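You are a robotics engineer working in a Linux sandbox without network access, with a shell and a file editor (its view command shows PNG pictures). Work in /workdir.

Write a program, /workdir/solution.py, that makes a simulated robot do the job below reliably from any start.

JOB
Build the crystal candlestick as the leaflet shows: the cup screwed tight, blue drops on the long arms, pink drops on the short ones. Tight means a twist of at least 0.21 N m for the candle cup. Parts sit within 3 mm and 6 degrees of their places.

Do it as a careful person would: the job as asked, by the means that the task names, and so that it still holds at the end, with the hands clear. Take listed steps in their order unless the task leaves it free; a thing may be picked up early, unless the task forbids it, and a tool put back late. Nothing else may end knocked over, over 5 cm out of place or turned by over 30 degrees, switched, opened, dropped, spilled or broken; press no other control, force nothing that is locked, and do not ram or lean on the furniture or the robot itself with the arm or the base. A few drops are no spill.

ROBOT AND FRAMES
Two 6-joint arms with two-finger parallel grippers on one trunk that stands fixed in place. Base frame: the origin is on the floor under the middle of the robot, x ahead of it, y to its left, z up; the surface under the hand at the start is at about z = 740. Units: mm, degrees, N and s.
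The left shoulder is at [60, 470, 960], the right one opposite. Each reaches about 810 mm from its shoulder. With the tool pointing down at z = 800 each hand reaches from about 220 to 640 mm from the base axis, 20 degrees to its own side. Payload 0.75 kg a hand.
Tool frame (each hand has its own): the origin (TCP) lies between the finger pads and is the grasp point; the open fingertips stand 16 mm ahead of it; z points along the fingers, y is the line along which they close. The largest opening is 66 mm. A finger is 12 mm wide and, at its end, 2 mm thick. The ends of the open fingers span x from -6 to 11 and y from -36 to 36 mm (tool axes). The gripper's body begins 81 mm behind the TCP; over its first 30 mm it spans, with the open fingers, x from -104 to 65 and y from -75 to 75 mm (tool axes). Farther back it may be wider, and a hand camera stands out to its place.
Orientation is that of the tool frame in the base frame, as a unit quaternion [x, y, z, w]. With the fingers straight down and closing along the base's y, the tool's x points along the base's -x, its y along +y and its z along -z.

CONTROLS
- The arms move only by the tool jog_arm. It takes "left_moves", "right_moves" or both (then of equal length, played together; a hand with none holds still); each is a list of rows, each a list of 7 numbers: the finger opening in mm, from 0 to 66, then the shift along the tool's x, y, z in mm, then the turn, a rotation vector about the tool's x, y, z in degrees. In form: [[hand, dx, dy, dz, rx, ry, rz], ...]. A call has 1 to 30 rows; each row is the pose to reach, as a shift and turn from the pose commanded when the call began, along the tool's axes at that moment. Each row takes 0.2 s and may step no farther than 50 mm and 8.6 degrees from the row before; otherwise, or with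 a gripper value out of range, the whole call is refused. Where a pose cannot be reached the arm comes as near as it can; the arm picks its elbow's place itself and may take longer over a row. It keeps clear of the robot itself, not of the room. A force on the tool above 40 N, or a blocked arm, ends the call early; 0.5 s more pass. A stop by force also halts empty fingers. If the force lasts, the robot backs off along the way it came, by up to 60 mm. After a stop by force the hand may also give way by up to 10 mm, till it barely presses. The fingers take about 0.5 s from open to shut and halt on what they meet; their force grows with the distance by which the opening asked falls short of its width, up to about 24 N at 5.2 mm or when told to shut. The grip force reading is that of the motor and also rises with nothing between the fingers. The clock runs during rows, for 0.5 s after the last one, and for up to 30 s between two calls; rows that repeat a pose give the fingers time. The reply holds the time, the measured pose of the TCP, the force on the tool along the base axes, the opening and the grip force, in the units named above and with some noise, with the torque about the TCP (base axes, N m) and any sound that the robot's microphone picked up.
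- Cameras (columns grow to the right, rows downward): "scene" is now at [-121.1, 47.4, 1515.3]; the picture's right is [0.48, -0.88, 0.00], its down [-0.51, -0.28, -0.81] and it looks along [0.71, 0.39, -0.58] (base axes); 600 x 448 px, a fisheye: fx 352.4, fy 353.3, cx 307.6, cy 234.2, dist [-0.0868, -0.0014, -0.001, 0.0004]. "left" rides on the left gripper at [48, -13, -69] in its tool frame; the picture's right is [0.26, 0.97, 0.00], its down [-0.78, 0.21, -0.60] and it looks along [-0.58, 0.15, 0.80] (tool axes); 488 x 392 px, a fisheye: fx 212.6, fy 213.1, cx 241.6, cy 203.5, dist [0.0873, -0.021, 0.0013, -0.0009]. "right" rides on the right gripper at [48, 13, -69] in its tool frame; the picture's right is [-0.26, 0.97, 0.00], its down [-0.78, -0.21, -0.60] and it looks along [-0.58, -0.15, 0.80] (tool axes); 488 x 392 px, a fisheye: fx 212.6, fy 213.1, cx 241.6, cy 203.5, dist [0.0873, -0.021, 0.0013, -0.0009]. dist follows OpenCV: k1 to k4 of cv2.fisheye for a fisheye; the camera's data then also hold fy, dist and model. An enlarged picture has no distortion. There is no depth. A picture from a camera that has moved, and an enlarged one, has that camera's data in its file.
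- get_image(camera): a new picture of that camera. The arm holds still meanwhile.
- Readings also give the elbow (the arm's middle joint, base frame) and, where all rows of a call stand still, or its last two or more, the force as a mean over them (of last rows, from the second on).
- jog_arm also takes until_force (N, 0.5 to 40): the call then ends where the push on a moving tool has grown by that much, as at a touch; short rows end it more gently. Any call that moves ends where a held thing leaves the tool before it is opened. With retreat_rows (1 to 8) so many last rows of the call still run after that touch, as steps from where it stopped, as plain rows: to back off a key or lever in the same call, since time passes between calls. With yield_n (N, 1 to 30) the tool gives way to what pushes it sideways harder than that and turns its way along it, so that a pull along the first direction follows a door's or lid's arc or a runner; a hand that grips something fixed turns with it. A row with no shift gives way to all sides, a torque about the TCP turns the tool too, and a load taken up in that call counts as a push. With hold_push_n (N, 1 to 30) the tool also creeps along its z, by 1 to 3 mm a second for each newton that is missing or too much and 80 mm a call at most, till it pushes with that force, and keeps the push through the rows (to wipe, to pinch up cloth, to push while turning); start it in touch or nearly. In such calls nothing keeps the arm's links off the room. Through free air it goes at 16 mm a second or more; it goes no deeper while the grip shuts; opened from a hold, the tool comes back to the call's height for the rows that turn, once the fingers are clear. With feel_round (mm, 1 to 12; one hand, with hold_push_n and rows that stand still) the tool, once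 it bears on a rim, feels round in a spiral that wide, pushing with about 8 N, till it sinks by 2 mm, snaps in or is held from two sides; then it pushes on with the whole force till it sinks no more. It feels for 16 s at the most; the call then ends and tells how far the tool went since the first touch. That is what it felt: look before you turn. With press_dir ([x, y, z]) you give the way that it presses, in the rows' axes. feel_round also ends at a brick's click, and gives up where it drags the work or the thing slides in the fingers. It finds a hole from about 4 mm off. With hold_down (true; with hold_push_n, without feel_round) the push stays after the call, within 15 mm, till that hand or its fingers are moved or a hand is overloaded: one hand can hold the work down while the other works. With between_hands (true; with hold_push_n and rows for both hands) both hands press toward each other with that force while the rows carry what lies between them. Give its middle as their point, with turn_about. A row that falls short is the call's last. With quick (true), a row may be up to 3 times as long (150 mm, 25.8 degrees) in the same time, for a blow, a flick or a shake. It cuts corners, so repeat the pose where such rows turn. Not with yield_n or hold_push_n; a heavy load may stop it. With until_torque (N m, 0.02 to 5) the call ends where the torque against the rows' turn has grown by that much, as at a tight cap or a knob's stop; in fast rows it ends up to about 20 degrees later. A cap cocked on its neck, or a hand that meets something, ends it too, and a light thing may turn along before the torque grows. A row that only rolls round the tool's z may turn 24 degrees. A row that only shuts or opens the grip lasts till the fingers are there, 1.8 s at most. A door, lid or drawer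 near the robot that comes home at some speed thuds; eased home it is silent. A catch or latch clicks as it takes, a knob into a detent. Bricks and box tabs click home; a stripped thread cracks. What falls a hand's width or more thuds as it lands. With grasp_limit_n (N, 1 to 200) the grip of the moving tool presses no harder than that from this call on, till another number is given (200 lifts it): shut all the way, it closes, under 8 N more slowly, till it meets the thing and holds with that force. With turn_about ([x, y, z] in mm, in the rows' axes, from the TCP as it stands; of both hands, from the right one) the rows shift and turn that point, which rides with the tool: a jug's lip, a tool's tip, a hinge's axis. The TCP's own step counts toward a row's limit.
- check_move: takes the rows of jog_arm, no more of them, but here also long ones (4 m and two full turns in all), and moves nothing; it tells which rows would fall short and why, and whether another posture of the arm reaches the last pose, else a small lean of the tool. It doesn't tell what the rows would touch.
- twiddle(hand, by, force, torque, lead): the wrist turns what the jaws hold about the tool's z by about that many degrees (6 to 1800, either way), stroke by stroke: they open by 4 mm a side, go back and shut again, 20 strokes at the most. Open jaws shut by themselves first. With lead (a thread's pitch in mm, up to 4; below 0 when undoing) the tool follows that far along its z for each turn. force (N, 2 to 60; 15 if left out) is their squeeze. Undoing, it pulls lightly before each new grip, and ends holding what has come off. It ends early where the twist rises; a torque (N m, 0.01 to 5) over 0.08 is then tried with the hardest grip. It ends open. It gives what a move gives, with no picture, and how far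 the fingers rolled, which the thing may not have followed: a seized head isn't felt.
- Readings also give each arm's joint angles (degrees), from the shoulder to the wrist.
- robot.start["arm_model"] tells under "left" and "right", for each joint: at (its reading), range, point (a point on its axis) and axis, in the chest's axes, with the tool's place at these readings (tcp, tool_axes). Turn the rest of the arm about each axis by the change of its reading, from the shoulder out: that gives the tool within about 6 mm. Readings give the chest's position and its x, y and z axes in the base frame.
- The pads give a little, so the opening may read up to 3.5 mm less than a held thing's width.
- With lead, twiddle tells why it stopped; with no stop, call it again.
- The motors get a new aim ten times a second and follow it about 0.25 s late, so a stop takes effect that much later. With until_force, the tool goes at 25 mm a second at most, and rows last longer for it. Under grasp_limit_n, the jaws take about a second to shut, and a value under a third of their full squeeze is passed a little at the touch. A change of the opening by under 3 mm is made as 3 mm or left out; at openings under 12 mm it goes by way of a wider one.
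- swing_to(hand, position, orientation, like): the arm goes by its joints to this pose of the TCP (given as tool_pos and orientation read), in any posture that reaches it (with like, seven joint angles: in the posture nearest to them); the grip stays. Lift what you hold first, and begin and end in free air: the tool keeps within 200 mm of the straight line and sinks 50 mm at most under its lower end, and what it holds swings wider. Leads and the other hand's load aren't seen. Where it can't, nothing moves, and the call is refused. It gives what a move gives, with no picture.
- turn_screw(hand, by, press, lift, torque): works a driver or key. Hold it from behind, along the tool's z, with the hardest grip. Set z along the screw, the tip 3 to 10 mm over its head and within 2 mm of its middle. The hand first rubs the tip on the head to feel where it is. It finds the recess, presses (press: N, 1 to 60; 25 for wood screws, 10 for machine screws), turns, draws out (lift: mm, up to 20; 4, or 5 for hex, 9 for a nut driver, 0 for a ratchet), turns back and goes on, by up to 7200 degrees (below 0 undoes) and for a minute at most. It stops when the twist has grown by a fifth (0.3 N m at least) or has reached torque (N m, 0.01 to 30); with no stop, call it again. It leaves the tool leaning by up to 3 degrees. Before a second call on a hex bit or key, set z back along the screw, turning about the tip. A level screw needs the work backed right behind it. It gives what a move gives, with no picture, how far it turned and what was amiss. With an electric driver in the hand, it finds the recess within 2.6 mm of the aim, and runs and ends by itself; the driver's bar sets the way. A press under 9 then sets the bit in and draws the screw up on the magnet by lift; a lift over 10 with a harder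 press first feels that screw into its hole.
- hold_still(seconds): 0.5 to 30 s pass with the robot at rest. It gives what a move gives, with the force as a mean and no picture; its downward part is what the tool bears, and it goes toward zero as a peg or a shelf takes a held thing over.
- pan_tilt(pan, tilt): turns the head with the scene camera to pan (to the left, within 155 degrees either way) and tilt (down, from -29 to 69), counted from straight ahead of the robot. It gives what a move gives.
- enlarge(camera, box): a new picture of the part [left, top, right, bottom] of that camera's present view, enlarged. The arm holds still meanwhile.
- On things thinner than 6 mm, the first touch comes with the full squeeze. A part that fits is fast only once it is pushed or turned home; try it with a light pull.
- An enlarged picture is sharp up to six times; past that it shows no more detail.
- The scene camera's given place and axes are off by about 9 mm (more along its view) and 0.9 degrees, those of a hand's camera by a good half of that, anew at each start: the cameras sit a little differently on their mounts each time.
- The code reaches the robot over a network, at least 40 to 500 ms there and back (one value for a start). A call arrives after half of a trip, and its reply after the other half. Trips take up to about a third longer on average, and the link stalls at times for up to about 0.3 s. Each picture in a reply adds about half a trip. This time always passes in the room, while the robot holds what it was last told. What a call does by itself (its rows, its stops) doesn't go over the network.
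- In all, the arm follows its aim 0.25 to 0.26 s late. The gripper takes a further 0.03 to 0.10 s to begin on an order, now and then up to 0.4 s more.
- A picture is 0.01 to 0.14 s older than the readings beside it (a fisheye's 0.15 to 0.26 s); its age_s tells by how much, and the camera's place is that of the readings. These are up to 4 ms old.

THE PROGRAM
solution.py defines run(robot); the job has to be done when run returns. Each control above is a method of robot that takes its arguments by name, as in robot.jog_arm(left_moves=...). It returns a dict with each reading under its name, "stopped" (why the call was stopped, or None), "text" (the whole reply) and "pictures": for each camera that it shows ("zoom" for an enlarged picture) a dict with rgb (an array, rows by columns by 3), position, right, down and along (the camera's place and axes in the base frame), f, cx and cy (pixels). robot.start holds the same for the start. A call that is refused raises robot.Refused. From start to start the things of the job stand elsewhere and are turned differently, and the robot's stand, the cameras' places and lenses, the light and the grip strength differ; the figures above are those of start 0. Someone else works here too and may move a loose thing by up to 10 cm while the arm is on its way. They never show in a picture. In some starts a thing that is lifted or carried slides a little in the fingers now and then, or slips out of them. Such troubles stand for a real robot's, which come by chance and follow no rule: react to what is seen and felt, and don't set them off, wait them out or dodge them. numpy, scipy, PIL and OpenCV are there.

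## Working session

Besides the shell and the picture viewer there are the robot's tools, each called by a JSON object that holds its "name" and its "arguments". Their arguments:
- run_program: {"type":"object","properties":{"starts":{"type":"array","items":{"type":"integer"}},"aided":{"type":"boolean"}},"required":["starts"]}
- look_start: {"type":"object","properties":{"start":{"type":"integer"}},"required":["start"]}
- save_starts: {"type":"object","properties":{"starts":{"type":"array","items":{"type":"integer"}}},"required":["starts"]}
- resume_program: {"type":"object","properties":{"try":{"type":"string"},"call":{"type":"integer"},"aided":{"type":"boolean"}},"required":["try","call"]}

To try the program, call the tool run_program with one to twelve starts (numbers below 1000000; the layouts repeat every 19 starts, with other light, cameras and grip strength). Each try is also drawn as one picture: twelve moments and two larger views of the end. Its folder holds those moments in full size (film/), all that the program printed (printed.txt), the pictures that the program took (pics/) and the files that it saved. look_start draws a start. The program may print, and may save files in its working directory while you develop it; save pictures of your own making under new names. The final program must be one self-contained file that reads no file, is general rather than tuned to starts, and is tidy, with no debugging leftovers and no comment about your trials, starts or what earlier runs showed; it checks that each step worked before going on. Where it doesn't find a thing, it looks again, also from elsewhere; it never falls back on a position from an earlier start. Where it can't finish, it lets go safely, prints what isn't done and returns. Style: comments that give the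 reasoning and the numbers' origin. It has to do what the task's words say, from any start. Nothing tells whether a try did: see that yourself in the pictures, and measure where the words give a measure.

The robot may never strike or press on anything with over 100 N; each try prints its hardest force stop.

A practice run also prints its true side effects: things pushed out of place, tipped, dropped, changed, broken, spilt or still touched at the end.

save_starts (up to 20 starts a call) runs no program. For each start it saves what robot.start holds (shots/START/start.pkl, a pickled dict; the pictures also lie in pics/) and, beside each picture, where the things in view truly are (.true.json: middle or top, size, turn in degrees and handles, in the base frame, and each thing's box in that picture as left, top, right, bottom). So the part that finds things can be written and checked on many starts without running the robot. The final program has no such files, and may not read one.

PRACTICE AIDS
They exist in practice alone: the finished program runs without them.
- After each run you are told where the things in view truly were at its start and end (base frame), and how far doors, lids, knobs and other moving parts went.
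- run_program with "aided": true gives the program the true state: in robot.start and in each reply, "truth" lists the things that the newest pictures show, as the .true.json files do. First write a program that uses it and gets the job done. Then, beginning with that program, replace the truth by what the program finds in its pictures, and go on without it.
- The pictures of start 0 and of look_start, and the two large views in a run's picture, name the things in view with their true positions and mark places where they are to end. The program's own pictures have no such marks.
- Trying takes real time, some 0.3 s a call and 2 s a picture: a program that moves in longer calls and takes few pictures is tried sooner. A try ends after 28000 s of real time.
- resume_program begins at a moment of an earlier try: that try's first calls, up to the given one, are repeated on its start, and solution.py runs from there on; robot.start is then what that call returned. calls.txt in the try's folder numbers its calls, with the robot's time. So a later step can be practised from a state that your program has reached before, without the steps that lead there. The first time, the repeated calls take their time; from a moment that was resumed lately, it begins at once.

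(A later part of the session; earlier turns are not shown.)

```bash
cd /workdir && cat src/b_shapes.py src/c_see.py
```

```text
# ---------------------------------------------------------------- shapes
# Measured in enlarged pictures. A part's origin is the middle of its underside.

class Piece:
    """A convex solid of one colour. Its true edges may lie `rough` off, as rounded ones do."""

    def __init__(self, colour, corners, rough=0.05):
        self.colour, self.rough, self.corners = colour, rough, np.asarray(corners, float)
        self.planes = np.unique(ConvexHull(self.corners).equations.round(5), axis=0)
        self.centre = self.corners.mean(0)
        self.radius = np.linalg.norm(self.corners - self.centre, axis=1).max()

    def entry(self, eye, rays):
        """How far along each ray, in ray lengths, it enters the piece; infinite if it misses."""
        rate = rays @ self.planes[:, :3].T + 1e-12
        meet = -(self.planes[:, :3] @ eye + self.planes[:, 3]) / rate
        enter = np.where(rate < 0, meet, -np.inf).max(1)
        leave = np.where(rate > 0, meet, np.inf).min(1)
        return np.where((enter < leave) & (leave > 0), enter, np.inf)

    def distance(self, points):
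        """A lower bound of each point's distance; negative inside."""
        return (points @ self.planes[:, :3].T + self.planes[:, 3]).max(-1)


def lathe(profile, sides=24):
    return np.array([radius * level(2 * np.pi * k / sides) + height * Z
                     for radius, height in profile for k in range(sides)])


def block(xs, ys, zs):
    return np.array(list(itertools.product(xs, ys, zs)), float)


STEM_TOP, KEY_TOP, CROWN_SEAT, COLLAR_TOP = 153.0, 145.0, 130.0, 32.0
HUB_HEIGHT, RING_RADIUS, WIRE = 16.0, 10.0, 1.22
ARM_LENGTH = {'blue': 84.0, 'pink': 62.0}
DROP_HEIGHT = {'blue': 82.0, 'pink': 60.0}
HOLDER_TOP, DROP_PITCH, DROP_FOOTING = 26.0, 46.0, 8.0      # its holes: their spacing and floor


def crown_pieces():
    pieces = [Piece('gold', lathe([(11.5, 0), (11.5, 15.3), (10.8, HUB_HEIGHT)]))]
    for k in range(8):
        end, width = ARM_LENGTH['pink' if k % 2 else 'blue'], (-1.4, 1.4)
        for xs, zs in (((11, end), (0, 3)), ((end - 3, end), (3, 8)),
                       ((end - 16, end - 13), (3, 7))):
            pieces.append(Piece('gold', block(xs, width, zs) @ turn(k * 45 * DEG * Z).T))
    return pieces


def drop_pieces(colour):
    """The prism, its cap and the ring, which stands in the y-z plane."""
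    top = DROP_HEIGHT[colour]
    pieces = [Piece(colour, lathe([(3, 0), (7.25, 8), (7.25, top - 29.2), (4.9, top - 24.2)], 8),
                    rough=0.12),
              Piece('gold', lathe([(4.8, top - 24.2), (2.2, top - 19.2)], 16))]
    section = lathe([(WIRE, 0)], 8) + (RING_RADIUS - WIRE) * Y
    for k in range(16):
        ends = np.vstack([section @ turn(step * np.pi / 8 * X).T for step in (k, k + 1)])
        pieces.append(Piece('gold', ends + (top - RING_RADIUS) * Z))
    return pieces


SHAPES = {
    'foot': [Piece('dark', block((-50, 50), (-50, 50), (0, 21)), rough=0.8),
             Piece('gold', lathe([(20, 21), (20, 24), (10, COLLAR_TOP)]), rough=0.6),
             Piece('gold', lathe([(4.4, COLLAR_TOP), (4.4, 130)], 16)),
             Piece('gold', block((-3.1, 3.1), (-3.1, 3.1), (130, KEY_TOP))),
             Piece('gold', lathe([(3, KEY_TOP), (3, STEM_TOP - 1), (2.2, STEM_TOP)], 16))],
    # The beads have 12 and 10 facets; these are their mean radii.
    'round bead': [Piece('purple', lathe([(10.9, 0), (19.6, 6), (23.7, 15), (23.7, 27),
                                          (19.6, 36), (10.9, 42)]), rough=0.3)],
    'long bead': [Piece('teal', lathe([(8.9, 0), (13.8, 8.5), (16.7, 21), (16.7, 35),
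                                       (13.8, 47.5), (8.9, 56)]), rough=0.3)],
    'crown': crown_pieces(),
    'cup': [Piece('gold', lathe([(9.5, 0), (9.5, 9.5)])),
            Piece('gold', lathe([(10, 9.5), (14.5, 14.5), (15.1, 31)]), rough=0.2)],
    'candle': [Piece('red', lathe([(10.5, 0), (10.5, 61), (4, 68)]))],
    'blue': drop_pieces('blue'),
    'pink': drop_pieces('pink'),
    'blue holder': [Piece('wood', block((-95, 95), (-22, 22), (0, HOLDER_TOP)))],
    'pink holder': [Piece('wood', block((-95, 95), (-22, 22), (0, HOLDER_TOP)))],
}
HOLES = [frame([(k - 1.5) * DROP_PITCH, 0, DROP_FOOTING]) for k in range(4)]
# The part of a drop's prism that sticks out of its holder.
PRISMS = {colour: Piece(colour, lathe([(7.25, HOLDER_TOP - DROP_FOOTING), (7.25, top - 29.2),
                                       (4.9, top - 24.2)], 8), rough=0.5)
          for colour, top in DROP_HEIGHT.items()}
# For each kind: the height at which the pads take it, how far ahead of the TCP that is on the
# pads, and its width there. The crown is taken by its hub, above the arms; a drop by its ring.
GRIPS = {'foot': (100, 4, 8.8), 'round bead': (21, 8, 47), 'long bead': (28, 8, 33),
         'crown': (11, 10, 23), 'cup': (23, 6, 30), 'candle': (48, 5, 21),
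         'blue': (DROP_HEIGHT['blue'] - RING_RADIUS, 10, 20),
         'pink': (DROP_HEIGHT['pink'] - RING_RADIUS, 10, 20)}


def surface_points(pieces, spacing=8.0):
    """Points all over a shape, to keep the hand away from."""
    points = []
    for piece in pieces:
        grid = block(*(np.linspace(low, high, int((high - low) / spacing) + 2)
                       for low, high in zip(piece.corners.min(0), piece.corners.max(0))))
        points += [piece.corners, grid[abs(piece.distance(grid)) < 2]]
    points = np.vstack(points)
    return points[np.unique(np.round(points / 6), axis=0, return_index=True)[1]]


SURFACES = {kind: surface_points(pieces) for kind, pieces in SHAPES.items()}
HULLS = {kind: Piece('hull', points) for kind, points in SURFACES.items()}
RADIUS = {kind: np.hypot(points[:, 0], points[:, 1]).max() for kind, points in SURFACES.items()}

# One finger in the tool frame, y counted outward from its pad: the tapering tip, and the arch
# behind it, which only hides things and bumps into them.
FINGER_TIP = np.vstack([block((-2.4, 7.5), (0, 2), [16]),
                        [[-16.4, 3.9, -25], [12.2, 3.9, -25], [-7.4, 20, -25], [15.9, 19.7, -25]]])
FINGER_ARCH = np.vstack([FINGER_TIP[4:], block((-24, 24), (4, 40), (-50, -81))])
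FINGERS = {sign: [Piece('finger', FINGER_TIP * [1, sign, 1]),
                  Piece('finger', FINGER_ARCH * [1, sign, 1])] for sign in (-1, 1)}
# The gripper's body as the manual gives it, and the camera that stands out from it.
HAND_BODY = [Piece('finger', block((-104, 65), (-75, 75), (-81, -111))),
             Piece('finger', block((-104, 75), (-75, 75), (-111, -230))),
             Piece('finger', block((30, 72), (-36, 36), (-60, -111)))]


# The robot's own platform, which juts out toward the table.
PLATFORM = Piece('finger', block((-400, 180), (-700, 700), (600, 838)))


def finger_solids(tool, opening):
    return [(piece, tool @ frame(sign * opening / 2 * Y))
            for sign, pieces in FINGERS.items() for piece in pieces]


# ---------------------------------------------------------------- pictures

# Hue, half its range (degrees) and the saturation from which a colour counts fully, once the
# picture is divided by the table's colour.
COLOURS = {'gold': (40, 24, 0.5), 'purple': (280, 36, 0.28), 'teal': (190, 24, 0.28),
           'blue': (205, 28, 0.35), 'pink': (344, 22, 0.42), 'red': (2, 17, 0.45)}


def table_colour(rgb):
    """The commonest colour among the brighter pixels, which is the table's."""
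    pixels = cv2.resize(rgb, (80, 80), interpolation=cv2.INTER_AREA).reshape(-1, 3) + 1.0
    pixels = pixels[pixels[:, 1] >= np.percentile(pixels[:, 1], 50)]
    tint = pixels / pixels[:, 1:2]
    centre = np.median(tint, axis=0)
    for width in (0.1, 0.05, 0.03):
        weight = np.exp(-0.5 * ((tint - centre) ** 2).sum(1) / width ** 2) + 1e-12
        centre = weight @ tint / weight.sum()
    return centre


def camera_pose(data):
    axes = np.array([data['right'], data['down'], data['along']], float).T
    return frame(data['position'], Rotation.from_matrix(axes).as_matrix())


def fisheye_pixels(data, points):
    """Where points given in the camera's axes lie in its plain picture."""
    off_axis = np.hypot(points[:, 0], points[:, 1]) + 1e-9
    angle = np.arctan2(off_axis, points[:, 2])
    bent = angle * np.polyval(np.r_[data['dist'][::-1], 1], angle ** 2)
    return ([data['cx'], data['cy']]
            + points[:, :2] * (bent / off_axis)[:, None] * [data['f'], data['fy']])


def sample(image, pixels):
    pixels = np.asarray(pixels, np.float32)
    return cv2.remap(image, pixels[..., 0], pixels[..., 1], cv2.INTER_LINEAR,
                     borderMode=cv2.BORDER_REPLICATE)


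class Picture:
    """An enlarged picture, scaled so that the lit table is about 1 in all three colours."""

    def __init__(self, camera, data, white):
        self.camera = camera
        self.focal, self.middle = data['f'], np.array([data['cx'], data['cy']])
        rgb = (data['rgb'] / white).astype(np.float32)
        self.rgb = rgb / max(float(np.percentile(rgb[::4, ::4, 1], 85)), 20.0)
        self.size = np.array(rgb.shape[1::-1])
        self.hsv = cv2.cvtColor(cv2.GaussianBlur(self.rgb, (0, 0), 0.8) + 0.02, cv2.COLOR_RGB2HSV)
        self.cache = {}

    def project(self, points):
        """Pixels of points given in the camera's axes."""
        return self.middle + self.focal * points[..., :2] / np.maximum(points[..., 2:], 1.0)

    def inside(self, pixels, border=4):
        return ((pixels >= border) & (pixels < self.size - border)).all(-1)

    def mask(self, colour):
        """From 0 to 1, how much each pixel has this colour."""
        if colour not in self.cache:
            hue, saturation, value = cv2.split(self.hsv)
            if colour in COLOURS:
                middle, width, full = COLOURS[colour]
                mask = (np.clip((width - abs(wrapped(hue - middle, 360))) / 8, 0, 1)
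                        * np.clip(2 * saturation / full - 1, 0, 1))
            else:
                mask = np.clip((0.62 - value) / 0.25, 0, 1) * np.clip(3 - 5 * saturation, 0, 1)
            self.cache[colour] = mask.astype(np.float32)
        return self.cache[colour]

    def slope(self, colour, blur):
        """The blurred mask's gradient, of length 1 at a clean edge."""
        if (colour, blur) not in self.cache:
            soft = cv2.GaussianBlur(self.mask(colour), (0, 0), blur)
            self.cache[colour, blur] = cv2.merge(
                [cv2.Sobel(soft, -1, dx, 1 - dx, scale=np.hypot(blur, 0.8) * 2.5 / 8)
                 for dx in (1, 0)])
        return self.cache[colour, blur]


class Outline:
    """Points along the visible outline of some solids, all given in the camera's axes."""

    def __init__(self, picture, solids, others, pivot, keep=None):
        self.picture = picture
        found = [self.trace(piece, pose) for piece, pose in solids]
        self.points, self.normals = (np.vstack([part[k] for part in found]) for k in (0, 1))
        counts = [len(part[0]) for part in found]
        self.colours = np.repeat([piece.colour for piece, _ in solids], counts)
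        rough = np.repeat([piece.rough for piece, _ in solids], counts)
        self.blur = np.hypot(0.6, rough * picture.focal / self.points[:, 2])    # pixels
        self.pixels = picture.project(self.points)
        self.select(picture.inside(self.pixels) & (self.points[:, 2] > 20))
        if keep:
            self.select(keep(self.points))
        self.select(~self.hidden(solids + others))
        # How each pixel moves under a twist of the solids about the pivot.
        x, y, z = self.points.T
        by_shift = picture.focal * np.array([[1 / z, 0 * z, -x / z ** 2],
                                             [0 * z, 1 / z, -y / z ** 2]]).transpose(2, 0, 1)
        by_spin = np.cross((self.points - pivot)[:, None], by_shift)
        self.motion = np.concatenate([by_shift, by_spin], axis=2)
        self.across = np.einsum('ni,nij->nj', self.normals, self.motion)

    def __len__(self):
        return len(self.points)

    def select(self, chosen):
        for name in ('points', 'normals', 'colours', 'blur', 'pixels'):
            setattr(self, name, getattr(self, name)[chosen])

    def trace(self, piece, pose, spacing=4.0):
        """Evenly spaced points round one solid's silhouette, with their outward normals."""
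        corners = carry(pose, piece.corners)
        pixels = self.picture.project(corners)
        hull = cv2.convexHull(pixels.astype(np.float32), returnPoints=False)[:, 0]
        ahead = np.roll(hull, -1)
        edges = pixels[ahead] - pixels[hull]
        lengths = np.hypot(*edges.T) + 1e-9
        run = np.r_[0, np.cumsum(lengths)]
        stops = np.arange(spacing / 2, run[-1], max(spacing, run[-1] / 600))
        k = np.searchsorted(run, stops) - 1
        share = ((stops - run[k]) / lengths[k])[:, None]
        first, second = corners[hull[k]], corners[ahead[k]]
        # Even steps in the picture are even steps in the inverse of depth.
        near, far = (1 - share) / np.maximum(first[:, 2:], 1), share / np.maximum(second[:, 2:], 1)
        return (near * first + far * second) / (near + far), edges[k, ::-1] * [1, -1] / lengths[k, None]

    def hidden(self, solids):
        """Points with something in front of them, or with their own colour just outside."""
        outside = (self.pixels + 2 * self.normals - self.picture.middle) / self.picture.focal
        rays = np.c_[outside, np.ones(len(self))] * self.points[:, 2:]
        ways = rays / np.linalg.norm(rays, axis=1, keepdims=True)
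        hidden = np.zeros(len(self), bool)
        for piece, pose in solids:
            centre = carry(pose, piece.centre)
            near = np.flatnonzero(centre @ centre - (ways @ centre) ** 2 < piece.radius ** 2)
            if len(near):
                depth = piece.entry(-pose[:3, 3] @ pose[:3, :3], rays[near] @ pose[:3, :3])
                hidden[near] |= (depth < 1) | (np.isfinite(depth) & (self.colours[near] == piece.colour))
        return hidden

    def search(self, doubt, random):
        """The twist within this covariance that lays the outline best on its colours' borders.

        Random twists are scored on ever sharper masks, each round breeding from the best.
        """
        some = random.permutation(len(self))[:130]
        pixels, normals, colours = self.pixels[some], self.normals[some], self.colours[some]

        def score(twists, blur):
            moved = pixels + np.einsum('nij,hj->hni', self.motion[some], twists, optimize=True)
            slopes = [(sample(self.picture.slope(colour, blur), moved[:, colours == colour])
                       * normals[colours == colour]).sum(2) for colour in sorted(set(colours))]
            return np.clip(-np.hstack(slopes), -0.3, 0.7).mean(1)

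        reach = np.sqrt(np.trace(self.across.T @ self.across @ doubt) / len(self))
        blurs = [blur for blur in (12, 8, 5, 3, 2) if blur < reach / 1.5] + [1.2]
        return self.breed(np.zeros(6), 2 * doubt, doubt, blurs, score, random)

    def settle(self, now, doubt, random, reach=7):
        """The like on edges of any colour, since facets seen at a grazing angle lose theirs."""
        steps, _, fitting = self.profiles(reach)
        fitting = np.sqrt(np.clip(fitting, 0, 0.4)).astype(np.float32)
        rows = np.arange(len(self))

        def score(twists, blur):
            soft = cv2.GaussianBlur(fitting, (13, 1), 2 * blur)
            columns = np.rint(((twists - now) @ self.across.T - steps[0]) * 2).astype(int)
            return 2 * soft[rows, np.clip(columns, 0, len(steps) - 1)].mean(1)

        first = np.linalg.inv(np.linalg.inv(doubt) + self.across.T @ self.across / len(self))
        return self.breed(now, first, doubt, (1.5, 1.0, 0.7), score, random)

    def breed(self, start, step, doubt, blurs, score, random):
        best, belief = start[None], np.linalg.inv(doubt)
        for blur in blurs:
            twists = np.vstack([best, best[random.integers(len(best), size=900)]
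                                + random.standard_normal((900, 6)) @ np.linalg.cholesky(step).T])
            merit = score(twists, blur) - 0.004 * ((twists @ belief) * twists).sum(1)
            best = twists[np.argsort(-merit)[:12]]
            step = np.linalg.inv(belief + self.across.T @ self.across / len(self) * 3 / blur ** 2)
        return best[0]

    def profiles(self, reach):
        """Along each point's normal: the contrast, and the part of it that suits the outline."""
        steps = np.arange(-reach - 2.5, reach + 2.6, 0.5)
        line = self.pixels[:, None] + steps[:, None] * self.normals[:, None]
        sideways = self.normals[:, None, ::-1] * [1, -1]
        shade = sum(sample(self.picture.rgb, line + k * sideways) for k in (-1, 0, 1)) / 3
        own = np.zeros(line.shape[:2])
        for colour in set(self.colours):
            chosen = self.colours == colour
            own[chosen] = sample(self.picture.mask(colour), line[chosen])
        contrast = np.linalg.norm(shade[:, 3:-7] - shade[:, 7:-3], axis=2)
        return steps[5:-5], contrast, contrast * (0.4 + 0.6 * own[:, :-10]) * (1 - 0.75 * own[:, 10:])

    def edges(self, reach):
        """For each point, how far out the nearest fitting edge lies (pixels) and its strength."""
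        steps, contrast, fitting = self.profiles(reach)
        peak = (fitting * np.exp(-0.5 * (steps / reach) ** 2)).argmax(1)
        window = np.clip(peak[:, None] + np.arange(-2, 3), 0, len(steps) - 1)
        weight = np.take_along_axis(contrast, window, 1) ** 3 + 1e-12
        return (weight * steps[window]).sum(1) / weight.sum(1), fitting[np.arange(len(self)), peak]

    def colour_share(self):
        """How much of the band just inside the outline has the right colour."""
        inner = self.pixels[:, None] - self.normals[:, None] * np.array([1.5, 3.0, 8.0])[:, None]
        return sum(sample(self.picture.mask(colour), inner[self.colours == colour]).max(1).sum()
                   for colour in set(self.colours)) / len(self)
```

```bash
cd /workdir && cat src/d_world.py src/e_survey.py src/z_dbg.py
```

```text
# ---------------------------------------------------------------- what is known

# Doubt about a part (mm, degrees) that stands on the table, beyond that about x, y and yaw.
STANDING = spread([0, 0, 0.1], [0.15, 0.15, 0])
IN_HOLE = spread([0.7, 0.7, 0.3], [1, 1, 2])
# The share by which a part's size in a picture misleads about its distance: facets, soft edges.
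SIZE_DOUBT = {'round bead': 0.03, 'long bead': 0.035, 'blue': 0.01, 'pink': 0.01, 'cup': 0.015,
              'candle': 0.01}
# What the arm's model leaves unexplained; it is new after some 15 degrees of joint travel.
LOCAL_ERROR, LOCAL_SPAN = spread(0.5, 0.2), 15 * DEG


NOWHERE = frame([0, 0, -1000])     # where a part is kept while it can't be found


class Filter:
    """Errors of all poses in one vector, with their covariance."""

    def __init__(self):
        self.x, self.cov = np.zeros(0), np.zeros((0, 0))

    def add(self, doubt):
        slot = slice(len(self.x), len(self.x) + len(doubt))
        self.x, self.cov = np.pad(self.x, (0, len(doubt))), np.pad(self.cov, (0, len(doubt)))
        self.fade(slot, 0, doubt)
        return slot

    def fade(self, slot, kept, doubt):
        """Keeps a share of these errors and adds new doubt to them."""
        self.x[slot] *= kept
        self.cov[slot] *= kept
        self.cov[:, slot] *= kept
        self.cov[slot, slot] += np.diag(np.square(doubt))

    def rates(self, slot, block_of_rates):
        """A 6 by n matrix: the twist about the origin for each unit of error."""
        rates = np.zeros((6, len(self.x)))
        rates[:, slot] = block_of_rates
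        return rates


class Thing:
    """A part. Its parent is the hand that holds it, the part that it rests on, or None.

    Its error is a twist along the parent's axes about the point where it is gripped, since that
    is where it would swing in the fingers or on a hook.
    """

    def __init__(self, errors, kind, pose=NOWHERE, doubt=STANDING, parent=None):
        self.errors, self.kind, self.slot = errors, kind, errors.add(doubt)
        self.base, self.parent = pose, parent
        self.name = kind + ' drop' * (kind in DROP_HEIGHT)
        self.pivot = GRIPS[kind][0] * Z if kind in GRIPS else np.zeros(3)

    def put(self, pose, doubt, parent=None):
        """Starts afresh from this pose, given in the parent's frame if there is one."""
        self.errors.fade(self.slot, 0, doubt)
        self.base, self.parent = pose, parent

    def loosen(self, doubt):
        self.errors.fade(self.slot, 1, doubt)

    @property
    def root(self):
        return self.parent.root if isinstance(self.parent, Thing) else self

    @property
    def built_in(self):
        return self.root is not self and self.root.kind == 'foot'

    @property
    def missing(self):
        return self.root.base is NOWHERE

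    @property
    def hand(self):
        return self.root.parent

    @property
    def own(self):
        return nudged(self.base @ frame(self.pivot), self.errors.x[self.slot]) @ frame(-self.pivot)

    @property
    def pose(self):
        return self.parent.pose @ self.own if self.parent else self.own

    @property
    def place(self):
        return self.pose[:3, 3]

    @property
    def yaw(self):
        return heading(self.pose[:, 0])

    def rates(self):
        pivot = carry(self.pose, self.pivot)
        if not self.parent:
            return self.errors.rates(self.slot, lever(pivot))
        return (self.parent.rates()
                + self.errors.rates(self.slot, lever(pivot, self.parent.pose[:3, :3])))

    def solids(self):
        pose = self.pose
        return [(piece, pose) for piece in SHAPES[self.kind]]

    def marks(self):
        """The solids by which it is known in a picture, and the things that they belong to."""
        return self.solids(), [self]


class Holder(Thing):
    """Its wood is too like the table, so it is known by the prisms that stick out of it."""

    def __init__(self, errors, colour):
        super().__init__(errors, colour + ' holder')
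        self.drops = [Thing(errors, colour, hole, IN_HOLE, self) for hole in HOLES]

    def marks(self):
        drops = [drop for drop in self.drops if drop.parent is self]
        return [(PRISMS[drop.kind], drop.pose) for drop in drops], drops


class HeadCamera:
    """The scene camera; the manual has it off by 9 mm and 0.9 degrees."""

    def __init__(self, errors, data):
        self.errors, self.name, self.lens = errors, 'scene', data
        self.slot, self.given, self.white = errors.add(spread(8, 0.7)), camera_pose(data), None

    @property
    def eye(self):
        return nudged(self.given, self.errors.x[self.slot])

    def eye_rates(self):
        return self.errors.rates(self.slot, lever(self.eye[:3, 3]))


class ArmModel:
    """Where an arm's tool and camera truly are for the joint angles q that it reads.

    The errors: each joint's zero and its bending under weight, the shoulder's pose, the camera's
    mount, and a small rest that changes from place to place.
    """

    def __init__(self, errors, side, start):
        self.errors, self.name, self.lens = errors, side, start['pictures'][side]
        self.white, self.payload, self.opening = None, 0.0, start[side + '_grip_width']
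        self.q = self.seen_at = joints_for(side, self.pose_in(start))
        self.mount = inverse(self.pose_in(start)) @ camera_pose(self.lens)
        self.zeros = errors.add(np.array([0.7, 0.7, 0.7, 2.5, 2.5, 2.5]) * DEG)
        self.bending = errors.add(np.array([0, 0.06, 0.12, 0.6, 0.6, 0.6]) * DEG)
        self.shoulder = errors.add(spread(5, 0.5))
        self.local = errors.add(LOCAL_ERROR)
        self.camera = errors.add(spread(3.5, 0.5))

    def pose_in(self, reply):
        return frame(reply[self.name + '_tool_pos'],
                     Rotation.from_quat(reply[self.name + '_orientation']).as_matrix())

    def age(self):
        """Before a picture: forgets the local error as far as the arm has moved since the last."""
        kept = np.exp(-0.5 * np.sum((self.q - self.seen_at) ** 2) / LOCAL_SPAN ** 2)
        kept = min(kept, 0.98)
        self.errors.fade(self.local, kept, LOCAL_ERROR * np.sqrt(1 - kept ** 2))
        self.seen_at = self.q

    def chain(self, q):
        x, shoulder = self.errors.x, frame(SHOULDER[self.name])
        load = gravity_load(*forward(self.name, q), self.payload)
        tool, points, axes = forward(self.name, q + x[self.zeros] + x[self.bending] * load)
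        moved = nudged(shoulder, x[self.shoulder]) @ inverse(shoulder)
        return nudged(moved @ tool, x[self.local]), carry(moved, points), axes @ moved[:3, :3].T, load

    def tool_at(self, q):
        return self.chain(q)[0]

    def joints_to(self, tool):
        """The readings at which the tool truly has this pose."""
        asked = tool
        for _ in range(4):
            q = joints_for(self.name, asked)
            asked = nudged(asked, between(self.tool_at(q), tool))
        return joints_for(self.name, asked)

    @property
    def tool(self):
        return self.tool_at(self.q)

    pose = tool     # the frame of what it holds

    @property
    def eye(self):
        return self.tool @ nudged(self.mount, self.errors.x[self.camera])

    def rates(self):
        tool, points, axes, load = self.chain(self.q)
        joints = np.c_[np.cross(points, axes), axes].T
        rates = self.errors.rates(self.zeros, joints)
        rates[:, self.bending] = joints * load
        rates[:, self.shoulder], rates[:, self.local] = lever(points[0]), lever(tool[:3, 3])
        return rates

    def eye_rates(self):
        return self.rates() + self.errors.rates(
            self.camera, lever(self.eye[:3, 3], self.tool[:3, :3]))


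class Fingertips:
    """A hand's own fingertips as something to fit, which tells where its camera sits."""

    kind = 'fingers'

    def __init__(self, hand):
        self.hand, self.rates = hand, hand.rates

    @property
    def pose(self):
        return self.hand.tool

    def marks(self):
        return finger_solids(self.hand.tool, self.hand.opening)[::2], []


class World:
    """The parts and the cameras, and the fit that corrects them by a picture."""

    def __init__(self):
        self.errors, self.arms = Filter(), {}
        self.things = [Thing(self.errors, kind) for kind in GRIPS if kind not in DROP_HEIGHT]
        for colour in DROP_HEIGHT:
            holder = Holder(self.errors, colour)
            self.things += [holder] + holder.drops
        self.random = np.random.default_rng(0)
        self.clutter = np.zeros((0, 3))

    def all(self, kind):
        return [thing for thing in self.things if thing.kind == kind]

    def obstacles(self, skip=()):
        return np.vstack([self.clutter] + [carry(thing.pose, SURFACES[thing.kind])
                                           for thing in self.things
                                           if not (thing in skip or thing.hand or thing.missing)])

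    def outline(self, picture, thing, pivot, extra):
        """The thing's outline as now expected, nudged by a further twist about the pivot."""
        view = inverse(picture.camera.eye)
        centre = carry(view @ thing.pose, pivot)
        moved = nudged(frame(centre), extra) @ frame(-centre) @ view
        marks, owners = thing.marks()
        others = [solid for other in self.things if not (other in owners or other.missing)
                  for solid in other.solids()]
        others, keep = others + [(PLATFORM, np.eye(4))], None
        if thing.kind == 'fingers':
            # Only the foremost 30 mm of a finger are as straight as its model.
            def keep(points):
                return abs(carry(inverse(view @ thing.pose), points)[:, 2] - 1) < 17
        else:
            others += [solid for arm in self.arms.values()
                       for solid in finger_solids(arm.tool, arm.opening)]
        return Outline(picture, [(piece, moved @ pose) for piece, pose in marks],
                       [(piece, view @ pose) for piece, pose in others], centre, keep)

    def fit(self, picture, thing, least=0.5):
        """Corrects everything by the thing's outline, if at least that share of it is found.

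        This is an iterated Kalman update. What the picture tells is the twist of the thing against
        the camera; a little of it is put down to the picture alone (extra).
        """
        errors, camera = self.errors, picture.camera
        before, extra = errors.x.copy(), np.zeros(6)
        pivot = np.zeros(3) if thing.kind == 'fingers' else HULLS[thing.kind].centre
        found = 0.0
        for stage in ('search', 'settle', 3, 2.5):
            outline = self.outline(picture, thing, pivot, extra)
            if len(outline) < 20:
                found = 0.0
                break
            eye, centre = camera.eye, carry(thing.pose, pivot)
            rates = np.linalg.solve(lever(centre, eye[:3, :3]), thing.rates() - camera.eye_rates())
            ray = np.r_[carry(inverse(eye), centre), 0, 0, 0]
            pixel = ray[2] / picture.focal / RADIUS.get(thing.kind, 20)
            own_doubt = (np.diag(spread(0.05 + 0.0003 * ray[2], 0.15) ** 2)
                         + np.outer(ray, ray) * (SIZE_DOUBT.get(thing.kind, 0.003) ** 2 + pixel ** 2))
            doubt = rates @ errors.cov @ rates.T + own_doubt
            now = rates @ (errors.x - before) + extra
            if stage == 'search':
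                twist = outline.search(doubt, self.random)
            elif stage == 'settle':
                twist = outline.settle(now, doubt, self.random)
            else:
                offset, contrast = outline.edges(stage)
                miss = offset
                for _ in range(5):
                    # Neighbouring points err alike, so a whole outline counts as 40 at most.
                    weight = (np.clip(contrast / 0.15, 0, 1) ** 2 * min(1, 40 / len(outline))
                              / (outline.blur * (1 + (miss / 2.5 / outline.blur) ** 2)) ** 2)
                    told = outline.across.T * weight @ outline.across
                    twist = np.linalg.solve(np.linalg.inv(doubt) + told,
                                            outline.across.T @ (weight * offset) + told @ now)
                    miss = offset - outline.across @ (twist - now)
                found = np.average((abs(miss) < 2 * outline.blur) & (contrast > 0.04),
                                   weights=1 / outline.blur)
            pull = np.linalg.solve(doubt, twist)
            errors.x, extra = before + errors.cov @ rates.T @ pull, own_doubt @ pull
        share = outline.colour_share() if found else 0.0
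        # Deep shade takes the colour away; a clear outline makes up for that.
        good = found >= least and share >= min(0.5, 1.1 - found) and pull @ twist < 40
        DBG.fit(picture, thing, outline, found, good, locals())  #D
        if not good:
            errors.x = before
            return 0.0
        gain = errors.cov @ rates.T
        errors.cov = errors.cov - gain @ np.linalg.solve(np.eye(6) + told @ doubt, told) @ gain.T
        errors.cov = (errors.cov + errors.cov.T) / 2
        return found * share

    def best_fit(self, picture, thing, poses, doubt, least=0.5, moved=None):
        """Tries the thing, or the one to be moved with it, in each pose: (merit, best found)."""
        errors, moved, best = self.errors, moved or thing, (0.0, None)
        saved = errors.x.copy(), errors.cov.copy(), moved.base
        for pose in poses:
            moved.put(pose, doubt, moved.parent)
            merit = self.fit(picture, thing, least)
            if merit > best[0]:
                best = merit, moved.own
            errors.x, errors.cov, moved.base = saved[0].copy(), saved[1].copy(), saved[2]
        return best

    def colour_share(self, picture, thing):
        """How well the picture bears out that the thing is there; a half if it would be hidden."""
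        outline = self.outline(picture, thing, np.zeros(3), np.zeros(6))
        return outline.colour_share() if len(outline) >= 12 else 0.5


# ---------------------------------------------------------------- the table from the head camera

# Parts are looked for up to this x; beyond it stand the sample and the leaflet.
FARTHEST = 700.0
CELL = 5.0
GRID = np.stack(np.meshgrid(np.arange(150, 950, CELL), np.arange(-550, 600, CELL), [TABLE],
                            indexing='ij'), -1)[:, :, 0]
# For each kind: its telling colour, that colour's height and breadth, and the turns to try.
MARKS = {'foot': ('dark', 15, 20, range(0, 90, 15)), 'crown': ('gold', 8, 8, range(0, 90, 10)),
         'round bead': ('purple', 21, 10, [0]), 'long bead': ('teal', 28, 10, [0]),
         'candle': ('red', 35, 10, [0]), 'cup': ('gold', 18, 8, [0]),
         'blue holder': ('blue', 45, 25, range(-60, 61, 15)),
         'pink holder': ('pink', 35, 30, range(-60, 61, 15))}


def enlarge(robot, camera, points, margin=0.0, widest=150):
    """An enlarged picture's data, framing these points with a margin in mm."""
    ahead = carry(inverse(camera.eye), points)
    pixels = fisheye_pixels(camera.lens, ahead)
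    size = np.array(camera.lens['rgb'].shape[1::-1])
    half = np.ptp(pixels, axis=0).max() / 2 + margin * camera.lens['f'] / np.linalg.norm(ahead.mean(0))
    half = np.clip(half, size[0] / 12, widest)      # more than six times shows nothing new
    centre = np.clip((pixels.max(0) + pixels.min(0)) / 2, half + 1, size - half - 1)
    box = np.r_[centre - half, centre + half].round(1).tolist()
    return robot.enlarge(camera=camera.name, box=box)['pictures']['zoom']


def panorama(robot, head):
    """The whole work area in one picture, pieced together from two enlarged ones."""
    tiles = [enlarge(robot, head, block((210, 760), ys, [TABLE]), 20) for ys in ((0, 500), (-460, 40))]
    focal = min(tile['f'] for tile in tiles)
    corners = np.vstack([(np.array([[0, 0], tile['rgb'].shape[1::-1]]) - [tile['cx'], tile['cy']])
                         * focal / tile['f'] for tile in tiles])
    middle, size = -corners.min(0), np.ptp(corners, axis=0).astype(int)
    rgb = np.zeros((size[1], size[0], 3), np.uint8)
    for tile in tiles:
        scale = focal / tile['f']
        warp = np.c_[np.eye(2) * scale, middle - scale * np.array([tile['cx'], tile['cy']])]
        cv2.warpAffine(np.ascontiguousarray(tile['rgb']), warp, tuple(size), rgb,
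                       cv2.INTER_LINEAR, cv2.BORDER_TRANSPARENT)
    white = np.mean([table_colour(tile['rgb']) for tile in tiles], axis=0)
    return Picture(head, dict(tiles[0], rgb=rgb, f=focal, cx=middle[0], cy=middle[1]), white)


class Survey:
    """A wide picture of the table, in which to find parts whose places aren't known."""

    def __init__(self, world, picture):
        self.world, self.picture = world, picture
        _, saturation, value = cv2.split(picture.hsv)
        self.plain = cv2.medianBlur(((saturation < 0.13) & (value > 0.5)).astype(np.uint8), 5)

    def pixels(self, points):
        return self.picture.project(carry(inverse(self.picture.camera.eye), points))

    def from_above(self, image, height=0.0, breadth=1.0):
        """The image's values over GRID at this height, blurred by that breadth."""
        pixels = self.pixels(GRID + height * Z)
        seen = sample(cv2.blur(image.astype(np.float32), (3, 3)), pixels) * self.picture.inside(pixels)
        return cv2.GaussianBlur(seen, (0, 0), breadth / CELL)

    def covered(self, things, grow):
        """The pixels that these things take up, with all that rests on them."""
        mask = np.zeros(self.plain.shape, np.uint8)
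        for thing in self.world.things:
            for piece, pose in thing.solids() if thing.root in things else []:
                outline = self.pixels(carry(pose, piece.corners)).round().astype(np.int32)
                cv2.fillConvexPoly(mask, cv2.convexHull(outline), 1)
        return cv2.dilate(mask, np.ones((2 * grow + 1, 2 * grow + 1), np.uint8))

    def sightings(self, thing, count=5):
        """Places below the strongest patches of its colour that have bare table around."""
        colour, height, breadth, _ = MARKS[thing.kind]
        taken = self.covered([other for other in self.world.things
                              if other is not thing and not other.missing], 2)
        strength = self.from_above(self.picture.mask(colour) * (1 - taken), height, breadth)
        if thing.kind == 'foot':
            strength *= np.sqrt(self.from_above(self.picture.mask('gold'), COLLAR_TOP, 10))
        strength *= np.clip(self.from_above(self.plain | taken, height, 50) / 0.5, 0, 1) ** 4
        peaks = ((strength == cv2.dilate(strength, np.ones((9, 9), np.uint8))) & (strength > 0.005)
                 & (GRID[..., 0] < FARTHEST))
        return GRID[peaks][np.argsort(-strength[peaks])[:count]]

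    def find(self, thing):
        """Puts the thing where its outline fits best; leaves it as it was if there is no fit."""
        _, _, breadth, yaws = MARKS[thing.kind]
        doubt = STANDING + spread([max(breadth, 12), 12, 0], [0, 0, 7])
        best, most = None, 0.0
        for place in self.sightings(thing):
            poses = [upright(place, yaw * DEG) for yaw in yaws]
            merit, pose = self.world.best_fit(self.picture, thing, poses, doubt)
            if merit > most and pose[0, 3] < FARTHEST:
                best, most = on_table(pose), merit
            if most > 0.8:
                break
        DBG.say('survey', thing.kind, round(most, 2), None if best is None else best[:3, 3].round())  #D
        if best is None:
            return False
        thing.put(best, doubt)
        return self.world.fit(self.picture, thing) > 0

    def map_table(self):
        """Which cells of GRID are open table. The table itself shows no sharp edges, so it ends
        at the nearest ones that aren't the parts'; what stands behind becomes an obstacle."""
        ours = self.covered([thing for thing in self.world.things if not thing.missing], 12)
        soft = cv2.GaussianBlur(self.picture.rgb, (0, 0), 1.2)
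        sharp = np.linalg.norm(cv2.morphologyEx(soft, cv2.MORPH_GRADIENT, np.ones((3, 3))), axis=2)
        edges = self.from_above((sharp > 0.13) & (ours == 0), breadth=3) > 0.2
        x, y = GRID[..., 0], GRID[..., 1]
        back = cv2.erode(np.where(edges & (x > 540), x, x.max()).min(0)[None], np.ones((1, 17)))[0]
        front = np.median(np.where(edges & (x < 330), x, x.min()).max(0))
        # Heights can't be seen, so take it all to rise a little more steeply than the leaflet.
        slope = (x >= back) & (x < back + 170) & (abs(y) < 440)
        self.world.clutter = (GRID + (10 + 1.6 * (x - back))[..., None] * Z)[::3, ::4][slope[::3, ::4]]
        DBG.say('table from', front, 'to', back[30:200:20])  #D
        return (x > front) & (x < back) & (y > -400) & (y < 480)


class DBG:  #D
    ims=[]; quiet=False; save=False; n=0; tag=''  #D
    log=None  #D
    @classmethod  #D
    def out(c,*a,**k):  #D
        if c.save and not c.log: c.log=open('log.txt','w')  #D
        print(*a,file=c.log,flush=True)  #D
    @classmethod  #D
    def say(c,*a):  #D
        c.out(*[np.round(x,1) if isinstance(x,(np.ndarray,float)) and not (isinstance(x,float) and abs(x)<1) else x for x in a],flush=True)  #D
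    @classmethod  #D
    def fit(c,pic,thing,o,found,good,L):  #D
        if 'miss' not in L or len(o)<20:  #D
            if not c.quiet: c.out('   fit',pic.camera.name,thing.kind,'too few',len(o))  #D
            return  #D
        if c.quiet==2 or (pic.camera.name=='scene' and c.save and L['doubt'][0,0]>100): return  #D
        c.n+=1  #D
        if c.save: import pickle; h=pic.camera; c.fits.append(dict(n=c.n,pic=c.pics,kind=thing.kind,cam=h.name,eye=h.eye,pose=thing.pose,white=h.white,held=bool(thing.hand),tool=getattr(h,'tool',None),w=getattr(h,'opening',0),truth=c.truth)); c.n%5 or pickle.dump(c.fits,open('fits.pkl','wb'))  #D
        if not c.quiet: c.out('   fit#%d %s %s n%d found %.2f col %.2f mah %.1f %s'%(c.n,pic.camera.name,thing.kind,len(o),found,o.colour_share(),L['pull']@L['twist'],'' if good else 'REJECTED'),(L['twist']/[1,1,1,DEG,DEG,DEG]).round(1),c.true(thing) if good and thing.kind!='fingers' else '')  #D
        im=np.ascontiguousarray((np.clip(pic.rgb[...,::-1]*.8,0,1)**.8*255).astype(np.uint8))  #D
        for p,e,k,b in zip(o.pixels,L['miss'],L['contrast'],o.blur): cv2.circle(im,tuple(np.round(p*8).astype(int)),7,(0,255,0) if abs(e)<2*b and k>.04 else (0,0,255),-1,cv2.LINE_AA,3)  #D
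        cv2.putText(im,'%d %s %.2f %s'%(c.n,thing.kind,found,'' if good else 'NO'),(4,40),0,.8,(255,0,255),2)  #D
        if c.save: cv2.imwrite('f%03d.jpg'%c.n,im)  #D
        else: c.ims.append(im)  #D
    moves=[]; fits=[]; pics=0  #D
    @classmethod  #D
    def move(c,h,before,n,o):  #D
        import pickle  #D
        c.moves.append(dict(side=h.name,before=before,q=h.q,aim=h.aim,wanted=h.wanted,way=h.way.copy(),n=n,o=o,payload=h.payload,F=h.reply[h.name+'_contact_force'],T=h.reply[h.name+'_ft_torque'],clock=h.reply['clock'],w=h.opening))  #D
        if h.reply['stopped']: c.out('      call',o,'STOP:',h.reply['stopped'],'F',h.reply[h.name+'_contact_force'],'T',h.reply[h.name+'_ft_torque'],[(k,v) for k,v in h.reply.items() if k[:4] not in('left','righ','text','trut','pict','cloc','stop','ches','head')])  #D
        if c.save and len(c.moves)%10==0: pickle.dump(c.moves,open('moves.pkl','wb'))  #D
    truth=None  #D
    KIND={'candlestick foot':'foot','round stem bead':'round bead','long stem bead':'long bead','hook crown':'crown','candle':'candle','long prism drop':'blue','short prism drop':'pink','candle cup':'cup','drop holder':'holder'}  #D
    @classmethod  #D
    def final(c,job):  #D
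        import pickle; c.step('END'); pickle.dump(c.fits,open('fits.pkl','wb')); pickle.dump(c.moves,open('moves.pkl','wb'))  #D
        if c.truth: [c.say('   final',t.kind,c.rel(job,t)) for t in job.world.things if t.built_in]  #D
    @classmethod  #D
    def start(c,robot):  #D
        import time  #D
        c.save=True; np.set_printoptions(suppress=True,linewidth=200,precision=2); c.calls=c.clock=0  #D
        class R:  #D
            def __getattr__(s,n):  #D
                f=getattr(robot,n)  #D
                if n in('start','Refused'): return f  #D
                def g(**k):  #D
                    r=f(**k); c.calls+=1; c.pics+=n=='enlarge'; c.truth=r.get('truth') or c.truth; c.clock=r.get('clock',getattr(c,'clock',0)); return r  #D
                return g  #D
        c.raw=R(); return c.raw  #D
    @classmethod  #D
    def step(c,*a):  #D
        c.say('== call %d t %.0f'%(c.calls,c.clock),*a)  #D
    @classmethod  #D
    def mark(c,job,name,number=None):  #D
        import pickle  #D
        c.step('MARK',name,number); G=globals()  #D
        class P(pickle.Pickler):  #D
            def persistent_id(s,o): return 'robot' if o is job.robot else 'NOWHERE' if o is NOWHERE else o.__name__ if isinstance(o,type) and G.get(o.__name__) is o else None  #D
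        for h in job.hands: h.reply={k:v for k,v in h.reply.items() if k not in('pictures','arm_model')}  #D
        for h in job.hands+[job.head]: h.lens=dict(h.lens,rgb=np.zeros(h.lens['rgb'].shape[:2]+(0,),np.uint8))  #D
        P(open('ck%d.pkl'%c.calls,'wb')).dump((job,number,c.calls))  #D
    @classmethod  #D
    def load(c,robot,data):  #D
        import pickle,io,zlib,base64  #D
        G=globals()  #D
        class U(pickle.Unpickler):  #D
            def persistent_load(s,n): return robot if n=='robot' else G[n]  #D
        job,number,c.calls=U(io.BytesIO(zlib.decompress(base64.b64decode(data)))).load(); c.clock=0  #D
        return job,number  #D
    @classmethod  #D
    def rel(c,job,t):  #D
        if not c.truth: return ''  #D
        c.raw.get_image(camera='scene'); m=[u for u in c.truth if c.KIND.get(u['name'])==t.kind]; f=[u for u in c.truth if c.KIND.get(u['name'])=='foot']  #D
        if not m or not f: return 'TRUE unseen'  #D
        u=min(m,key=lambda u:np.linalg.norm(u['centre']-carry(t.pose,[0,0,u['size'][2]/2]))); f=f[0]; d=np.array(u['centre'])-f['centre']; z=u['centre'][2]-740  #D
        if t.kind in DROP_HEIGHT: d=np.array(u['centre'])-np.mean([v['centre'] for v in c.truth if c.KIND.get(v['name']) in('crown','cup')] or [f['centre']],0)  #D
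        if t.kind in DROP_HEIGHT: return 'TRUE r-L %.1f off %.1f ringz %.1f yaw %.0f tilt %s/%s'%(np.hypot(*d[:2])-ARM_LENGTH[t.kind],wrapped(heading(d)-f['yaw']*DEG,45*DEG)*np.hypot(*d[:2]),z+u['size'][2]/2-140,wrapped(u['yaw']-f['yaw'],45),u['tilt'],f['tilt'])  #D
        return 'TRUE %s z %.1f yaw %.0f tilt %s/%s foot %s %.0f'%(d[:2],z-u['size'][2]/2,wrapped(u['yaw']-f['yaw'],360),u['tilt'],f['tilt'],f['centre'][:2],f['yaw'])  #D
    @classmethod  #D
    def true(c,t):  #D
        m=[u for u in c.truth or [] if c.KIND.get(u['name'])==('holder' if 'holder' in t.kind else t.kind)]  #D
        if not m: return ''  #D
        p=carry(t.pose,[0,0,m[0]['size'][2]/2]); u=min(m,key=lambda u:np.linalg.norm(u['centre']-p))  #D
        return ' err %s yaw %.0f tilt %.0f/%s'%((p-u['centre']).round(1),wrapped(t.yaw/DEG-u['yaw'],90),lean_of(t.pose)/DEG,u['tilt'])  #D
```

```bash
cd /workdir; cat sub.py rep.py resume.py; cat dev/lib.py
```

```text
def sub(f,a,b):
    f='/workdir/src/'+f if '/' not in f else f
    s=open(f).read(); assert s.count(a)==1,(f,a,s.count(a)); open(f,'w').write(s.replace(a,b))
def cut(f,a,b,new):
    f='/workdir/src/'+f if '/' not in f else f
    s=open(f).read(); assert s.count(a)==1,(f,a,s.count(a)); i=s.index(a); j=s.index(b,i+1) if b else len(s); open(f,'w').write(s[:i]+new+s[j:])
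import sys,glob,re,collections
for d in sorted(glob.glob('/workdir/runs/%s*'%sys.argv[1]),key=lambda d:(d[:17],int(d.split('start')[-1]))):
    L=open(d+'/log.txt').read().splitlines(); o=[d[14:]]
    o.append('tight '+' '.join('%.2f'%float(l.split()[1]) for l in L if 'tightened' in l))
    o.append('strokes %d'%sum('stroke' in l for l in L))
    o.append('turns '+' '.join('%s'%l.split('by')[1].strip()[:-2] for l in L if 'turn by' in l))
    q=[float(l.split('off by')[1]) for l in L if 'quarters' in l]; o.append('off '+' '.join('%d'%x for x in q if abs(x)>8)+' (%d)'%len(q))
    o.append('seat %d'%sum('released' in l for l in L)); o.append('aims %d'%sum('MARK over' in l for l in L))
    f=[l.split() for l in L if 'final' in l and 'r-L' in l]
    if f: o.append('dev '+' '.join('%.1f'%(float(x[4])+8) for x in f)+' tilt<=%d yaw<=%d'%(max(int(x[12].split('/')[0]) for x in f),max(abs(float(x[10])) for x in f)))
    r=collections.Counter(re.match(r'\s*fit#\d+ \w+ (.*?) n\d',l).group(1) for l in L if 'REJECTED' in l and 'crown' not in l and 'scene' not in l)
    o.append('rej '+str(dict(r)))
    print(' | '.join(o))
    for l in L:
        if 'SETBACK' in l or 'NOT THR' in l or ('STOP' in l and 'until_torque' not in l) or 'search' in l: print('    ',l[:int(sys.argv[2]) if len(sys.argv)>2 else 150])
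# resume.py RUN CALL [body.py] : solution.py that loads a checkpoint; body gets `job`, `robot`, `number`
import sys,glob,zlib,base64,build,textwrap
d=glob.glob('/workdir/runs/%s*'%sys.argv[1])[0]
data=base64.b64encode(zlib.compress(open('%s/ck%s.pkl'%(d,sys.argv[2]),'rb').read())).decode()
body=open(sys.argv[3]).read() if len(sys.argv)>3 else 'job.build()\n'
open('/workdir/solution.py','w').write(build.text()+'\ndef run(robot):\n    robot=DBG.start(robot); job,number=DBG.load(robot,%r)\n'%data+textwrap.indent(body,'    '))
print(d.split('/')[-1])
import sys,pickle,json,time
sys.path.insert(0,'/workdir')
import build
open('/tmp/built.py','w').write(build.text())
exec(compile(build.text(),'/tmp/built.py','exec'))
np.set_printoptions(suppress=True,linewidth=170,precision=2)
def show(ims,cols=4,size=330,f='/tmp/a.png'):
    ims=[cv2.resize(i,(size,int(size*i.shape[0]/i.shape[1])),interpolation=cv2.INTER_AREA) for i in ims]
    h=max(i.shape[0] for i in ims); ims=[np.pad(i,((0,h-i.shape[0]),(0,0),(0,0))) for i in ims]
    while len(ims)%cols: ims.append(ims[0]*0)
    cv2.imwrite(f,np.vstack([np.hstack(ims[i:i+cols]) for i in range(0,len(ims),cols)]))
KIND={'candlestick foot':'foot','round stem bead':'round bead','long stem bead':'long bead','hook crown':'crown','candle':'candle','long prism drop':'blue','short prism drop':'pink','candle cup':'cup','drop holder':'holder'}
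def true_things(n):
    d=json.load(open('/workdir/shots/%d/pics/000_scene.true.json'%n)); d=d if isinstance(d,list) else d['things']
    return [(KIND[t['name']],upright([t['centre'][0],t['centre'][1],t['foot_top_z'][0]],(t['yaw']+(90 if t['name']=='drop holder' else 0))*DEG)) for t in d if t['name'] in KIND]
import zlib,base64,glob
class Fake:
    class Refused(Exception): pass
def ck(run,call):
    d=glob.glob('/workdir/runs/%s*'%run)[0]
    job,number=DBG.load(Fake(),base64.b64encode(zlib.compress(open('%s/ck%s.pkl'%(d,call),'rb').read())))
    return job
def pk(run,name): return pickle.load(open(glob.glob('/workdir/runs/%s*'%run)[0]+'/%s.pkl'%name,'rb'))
```

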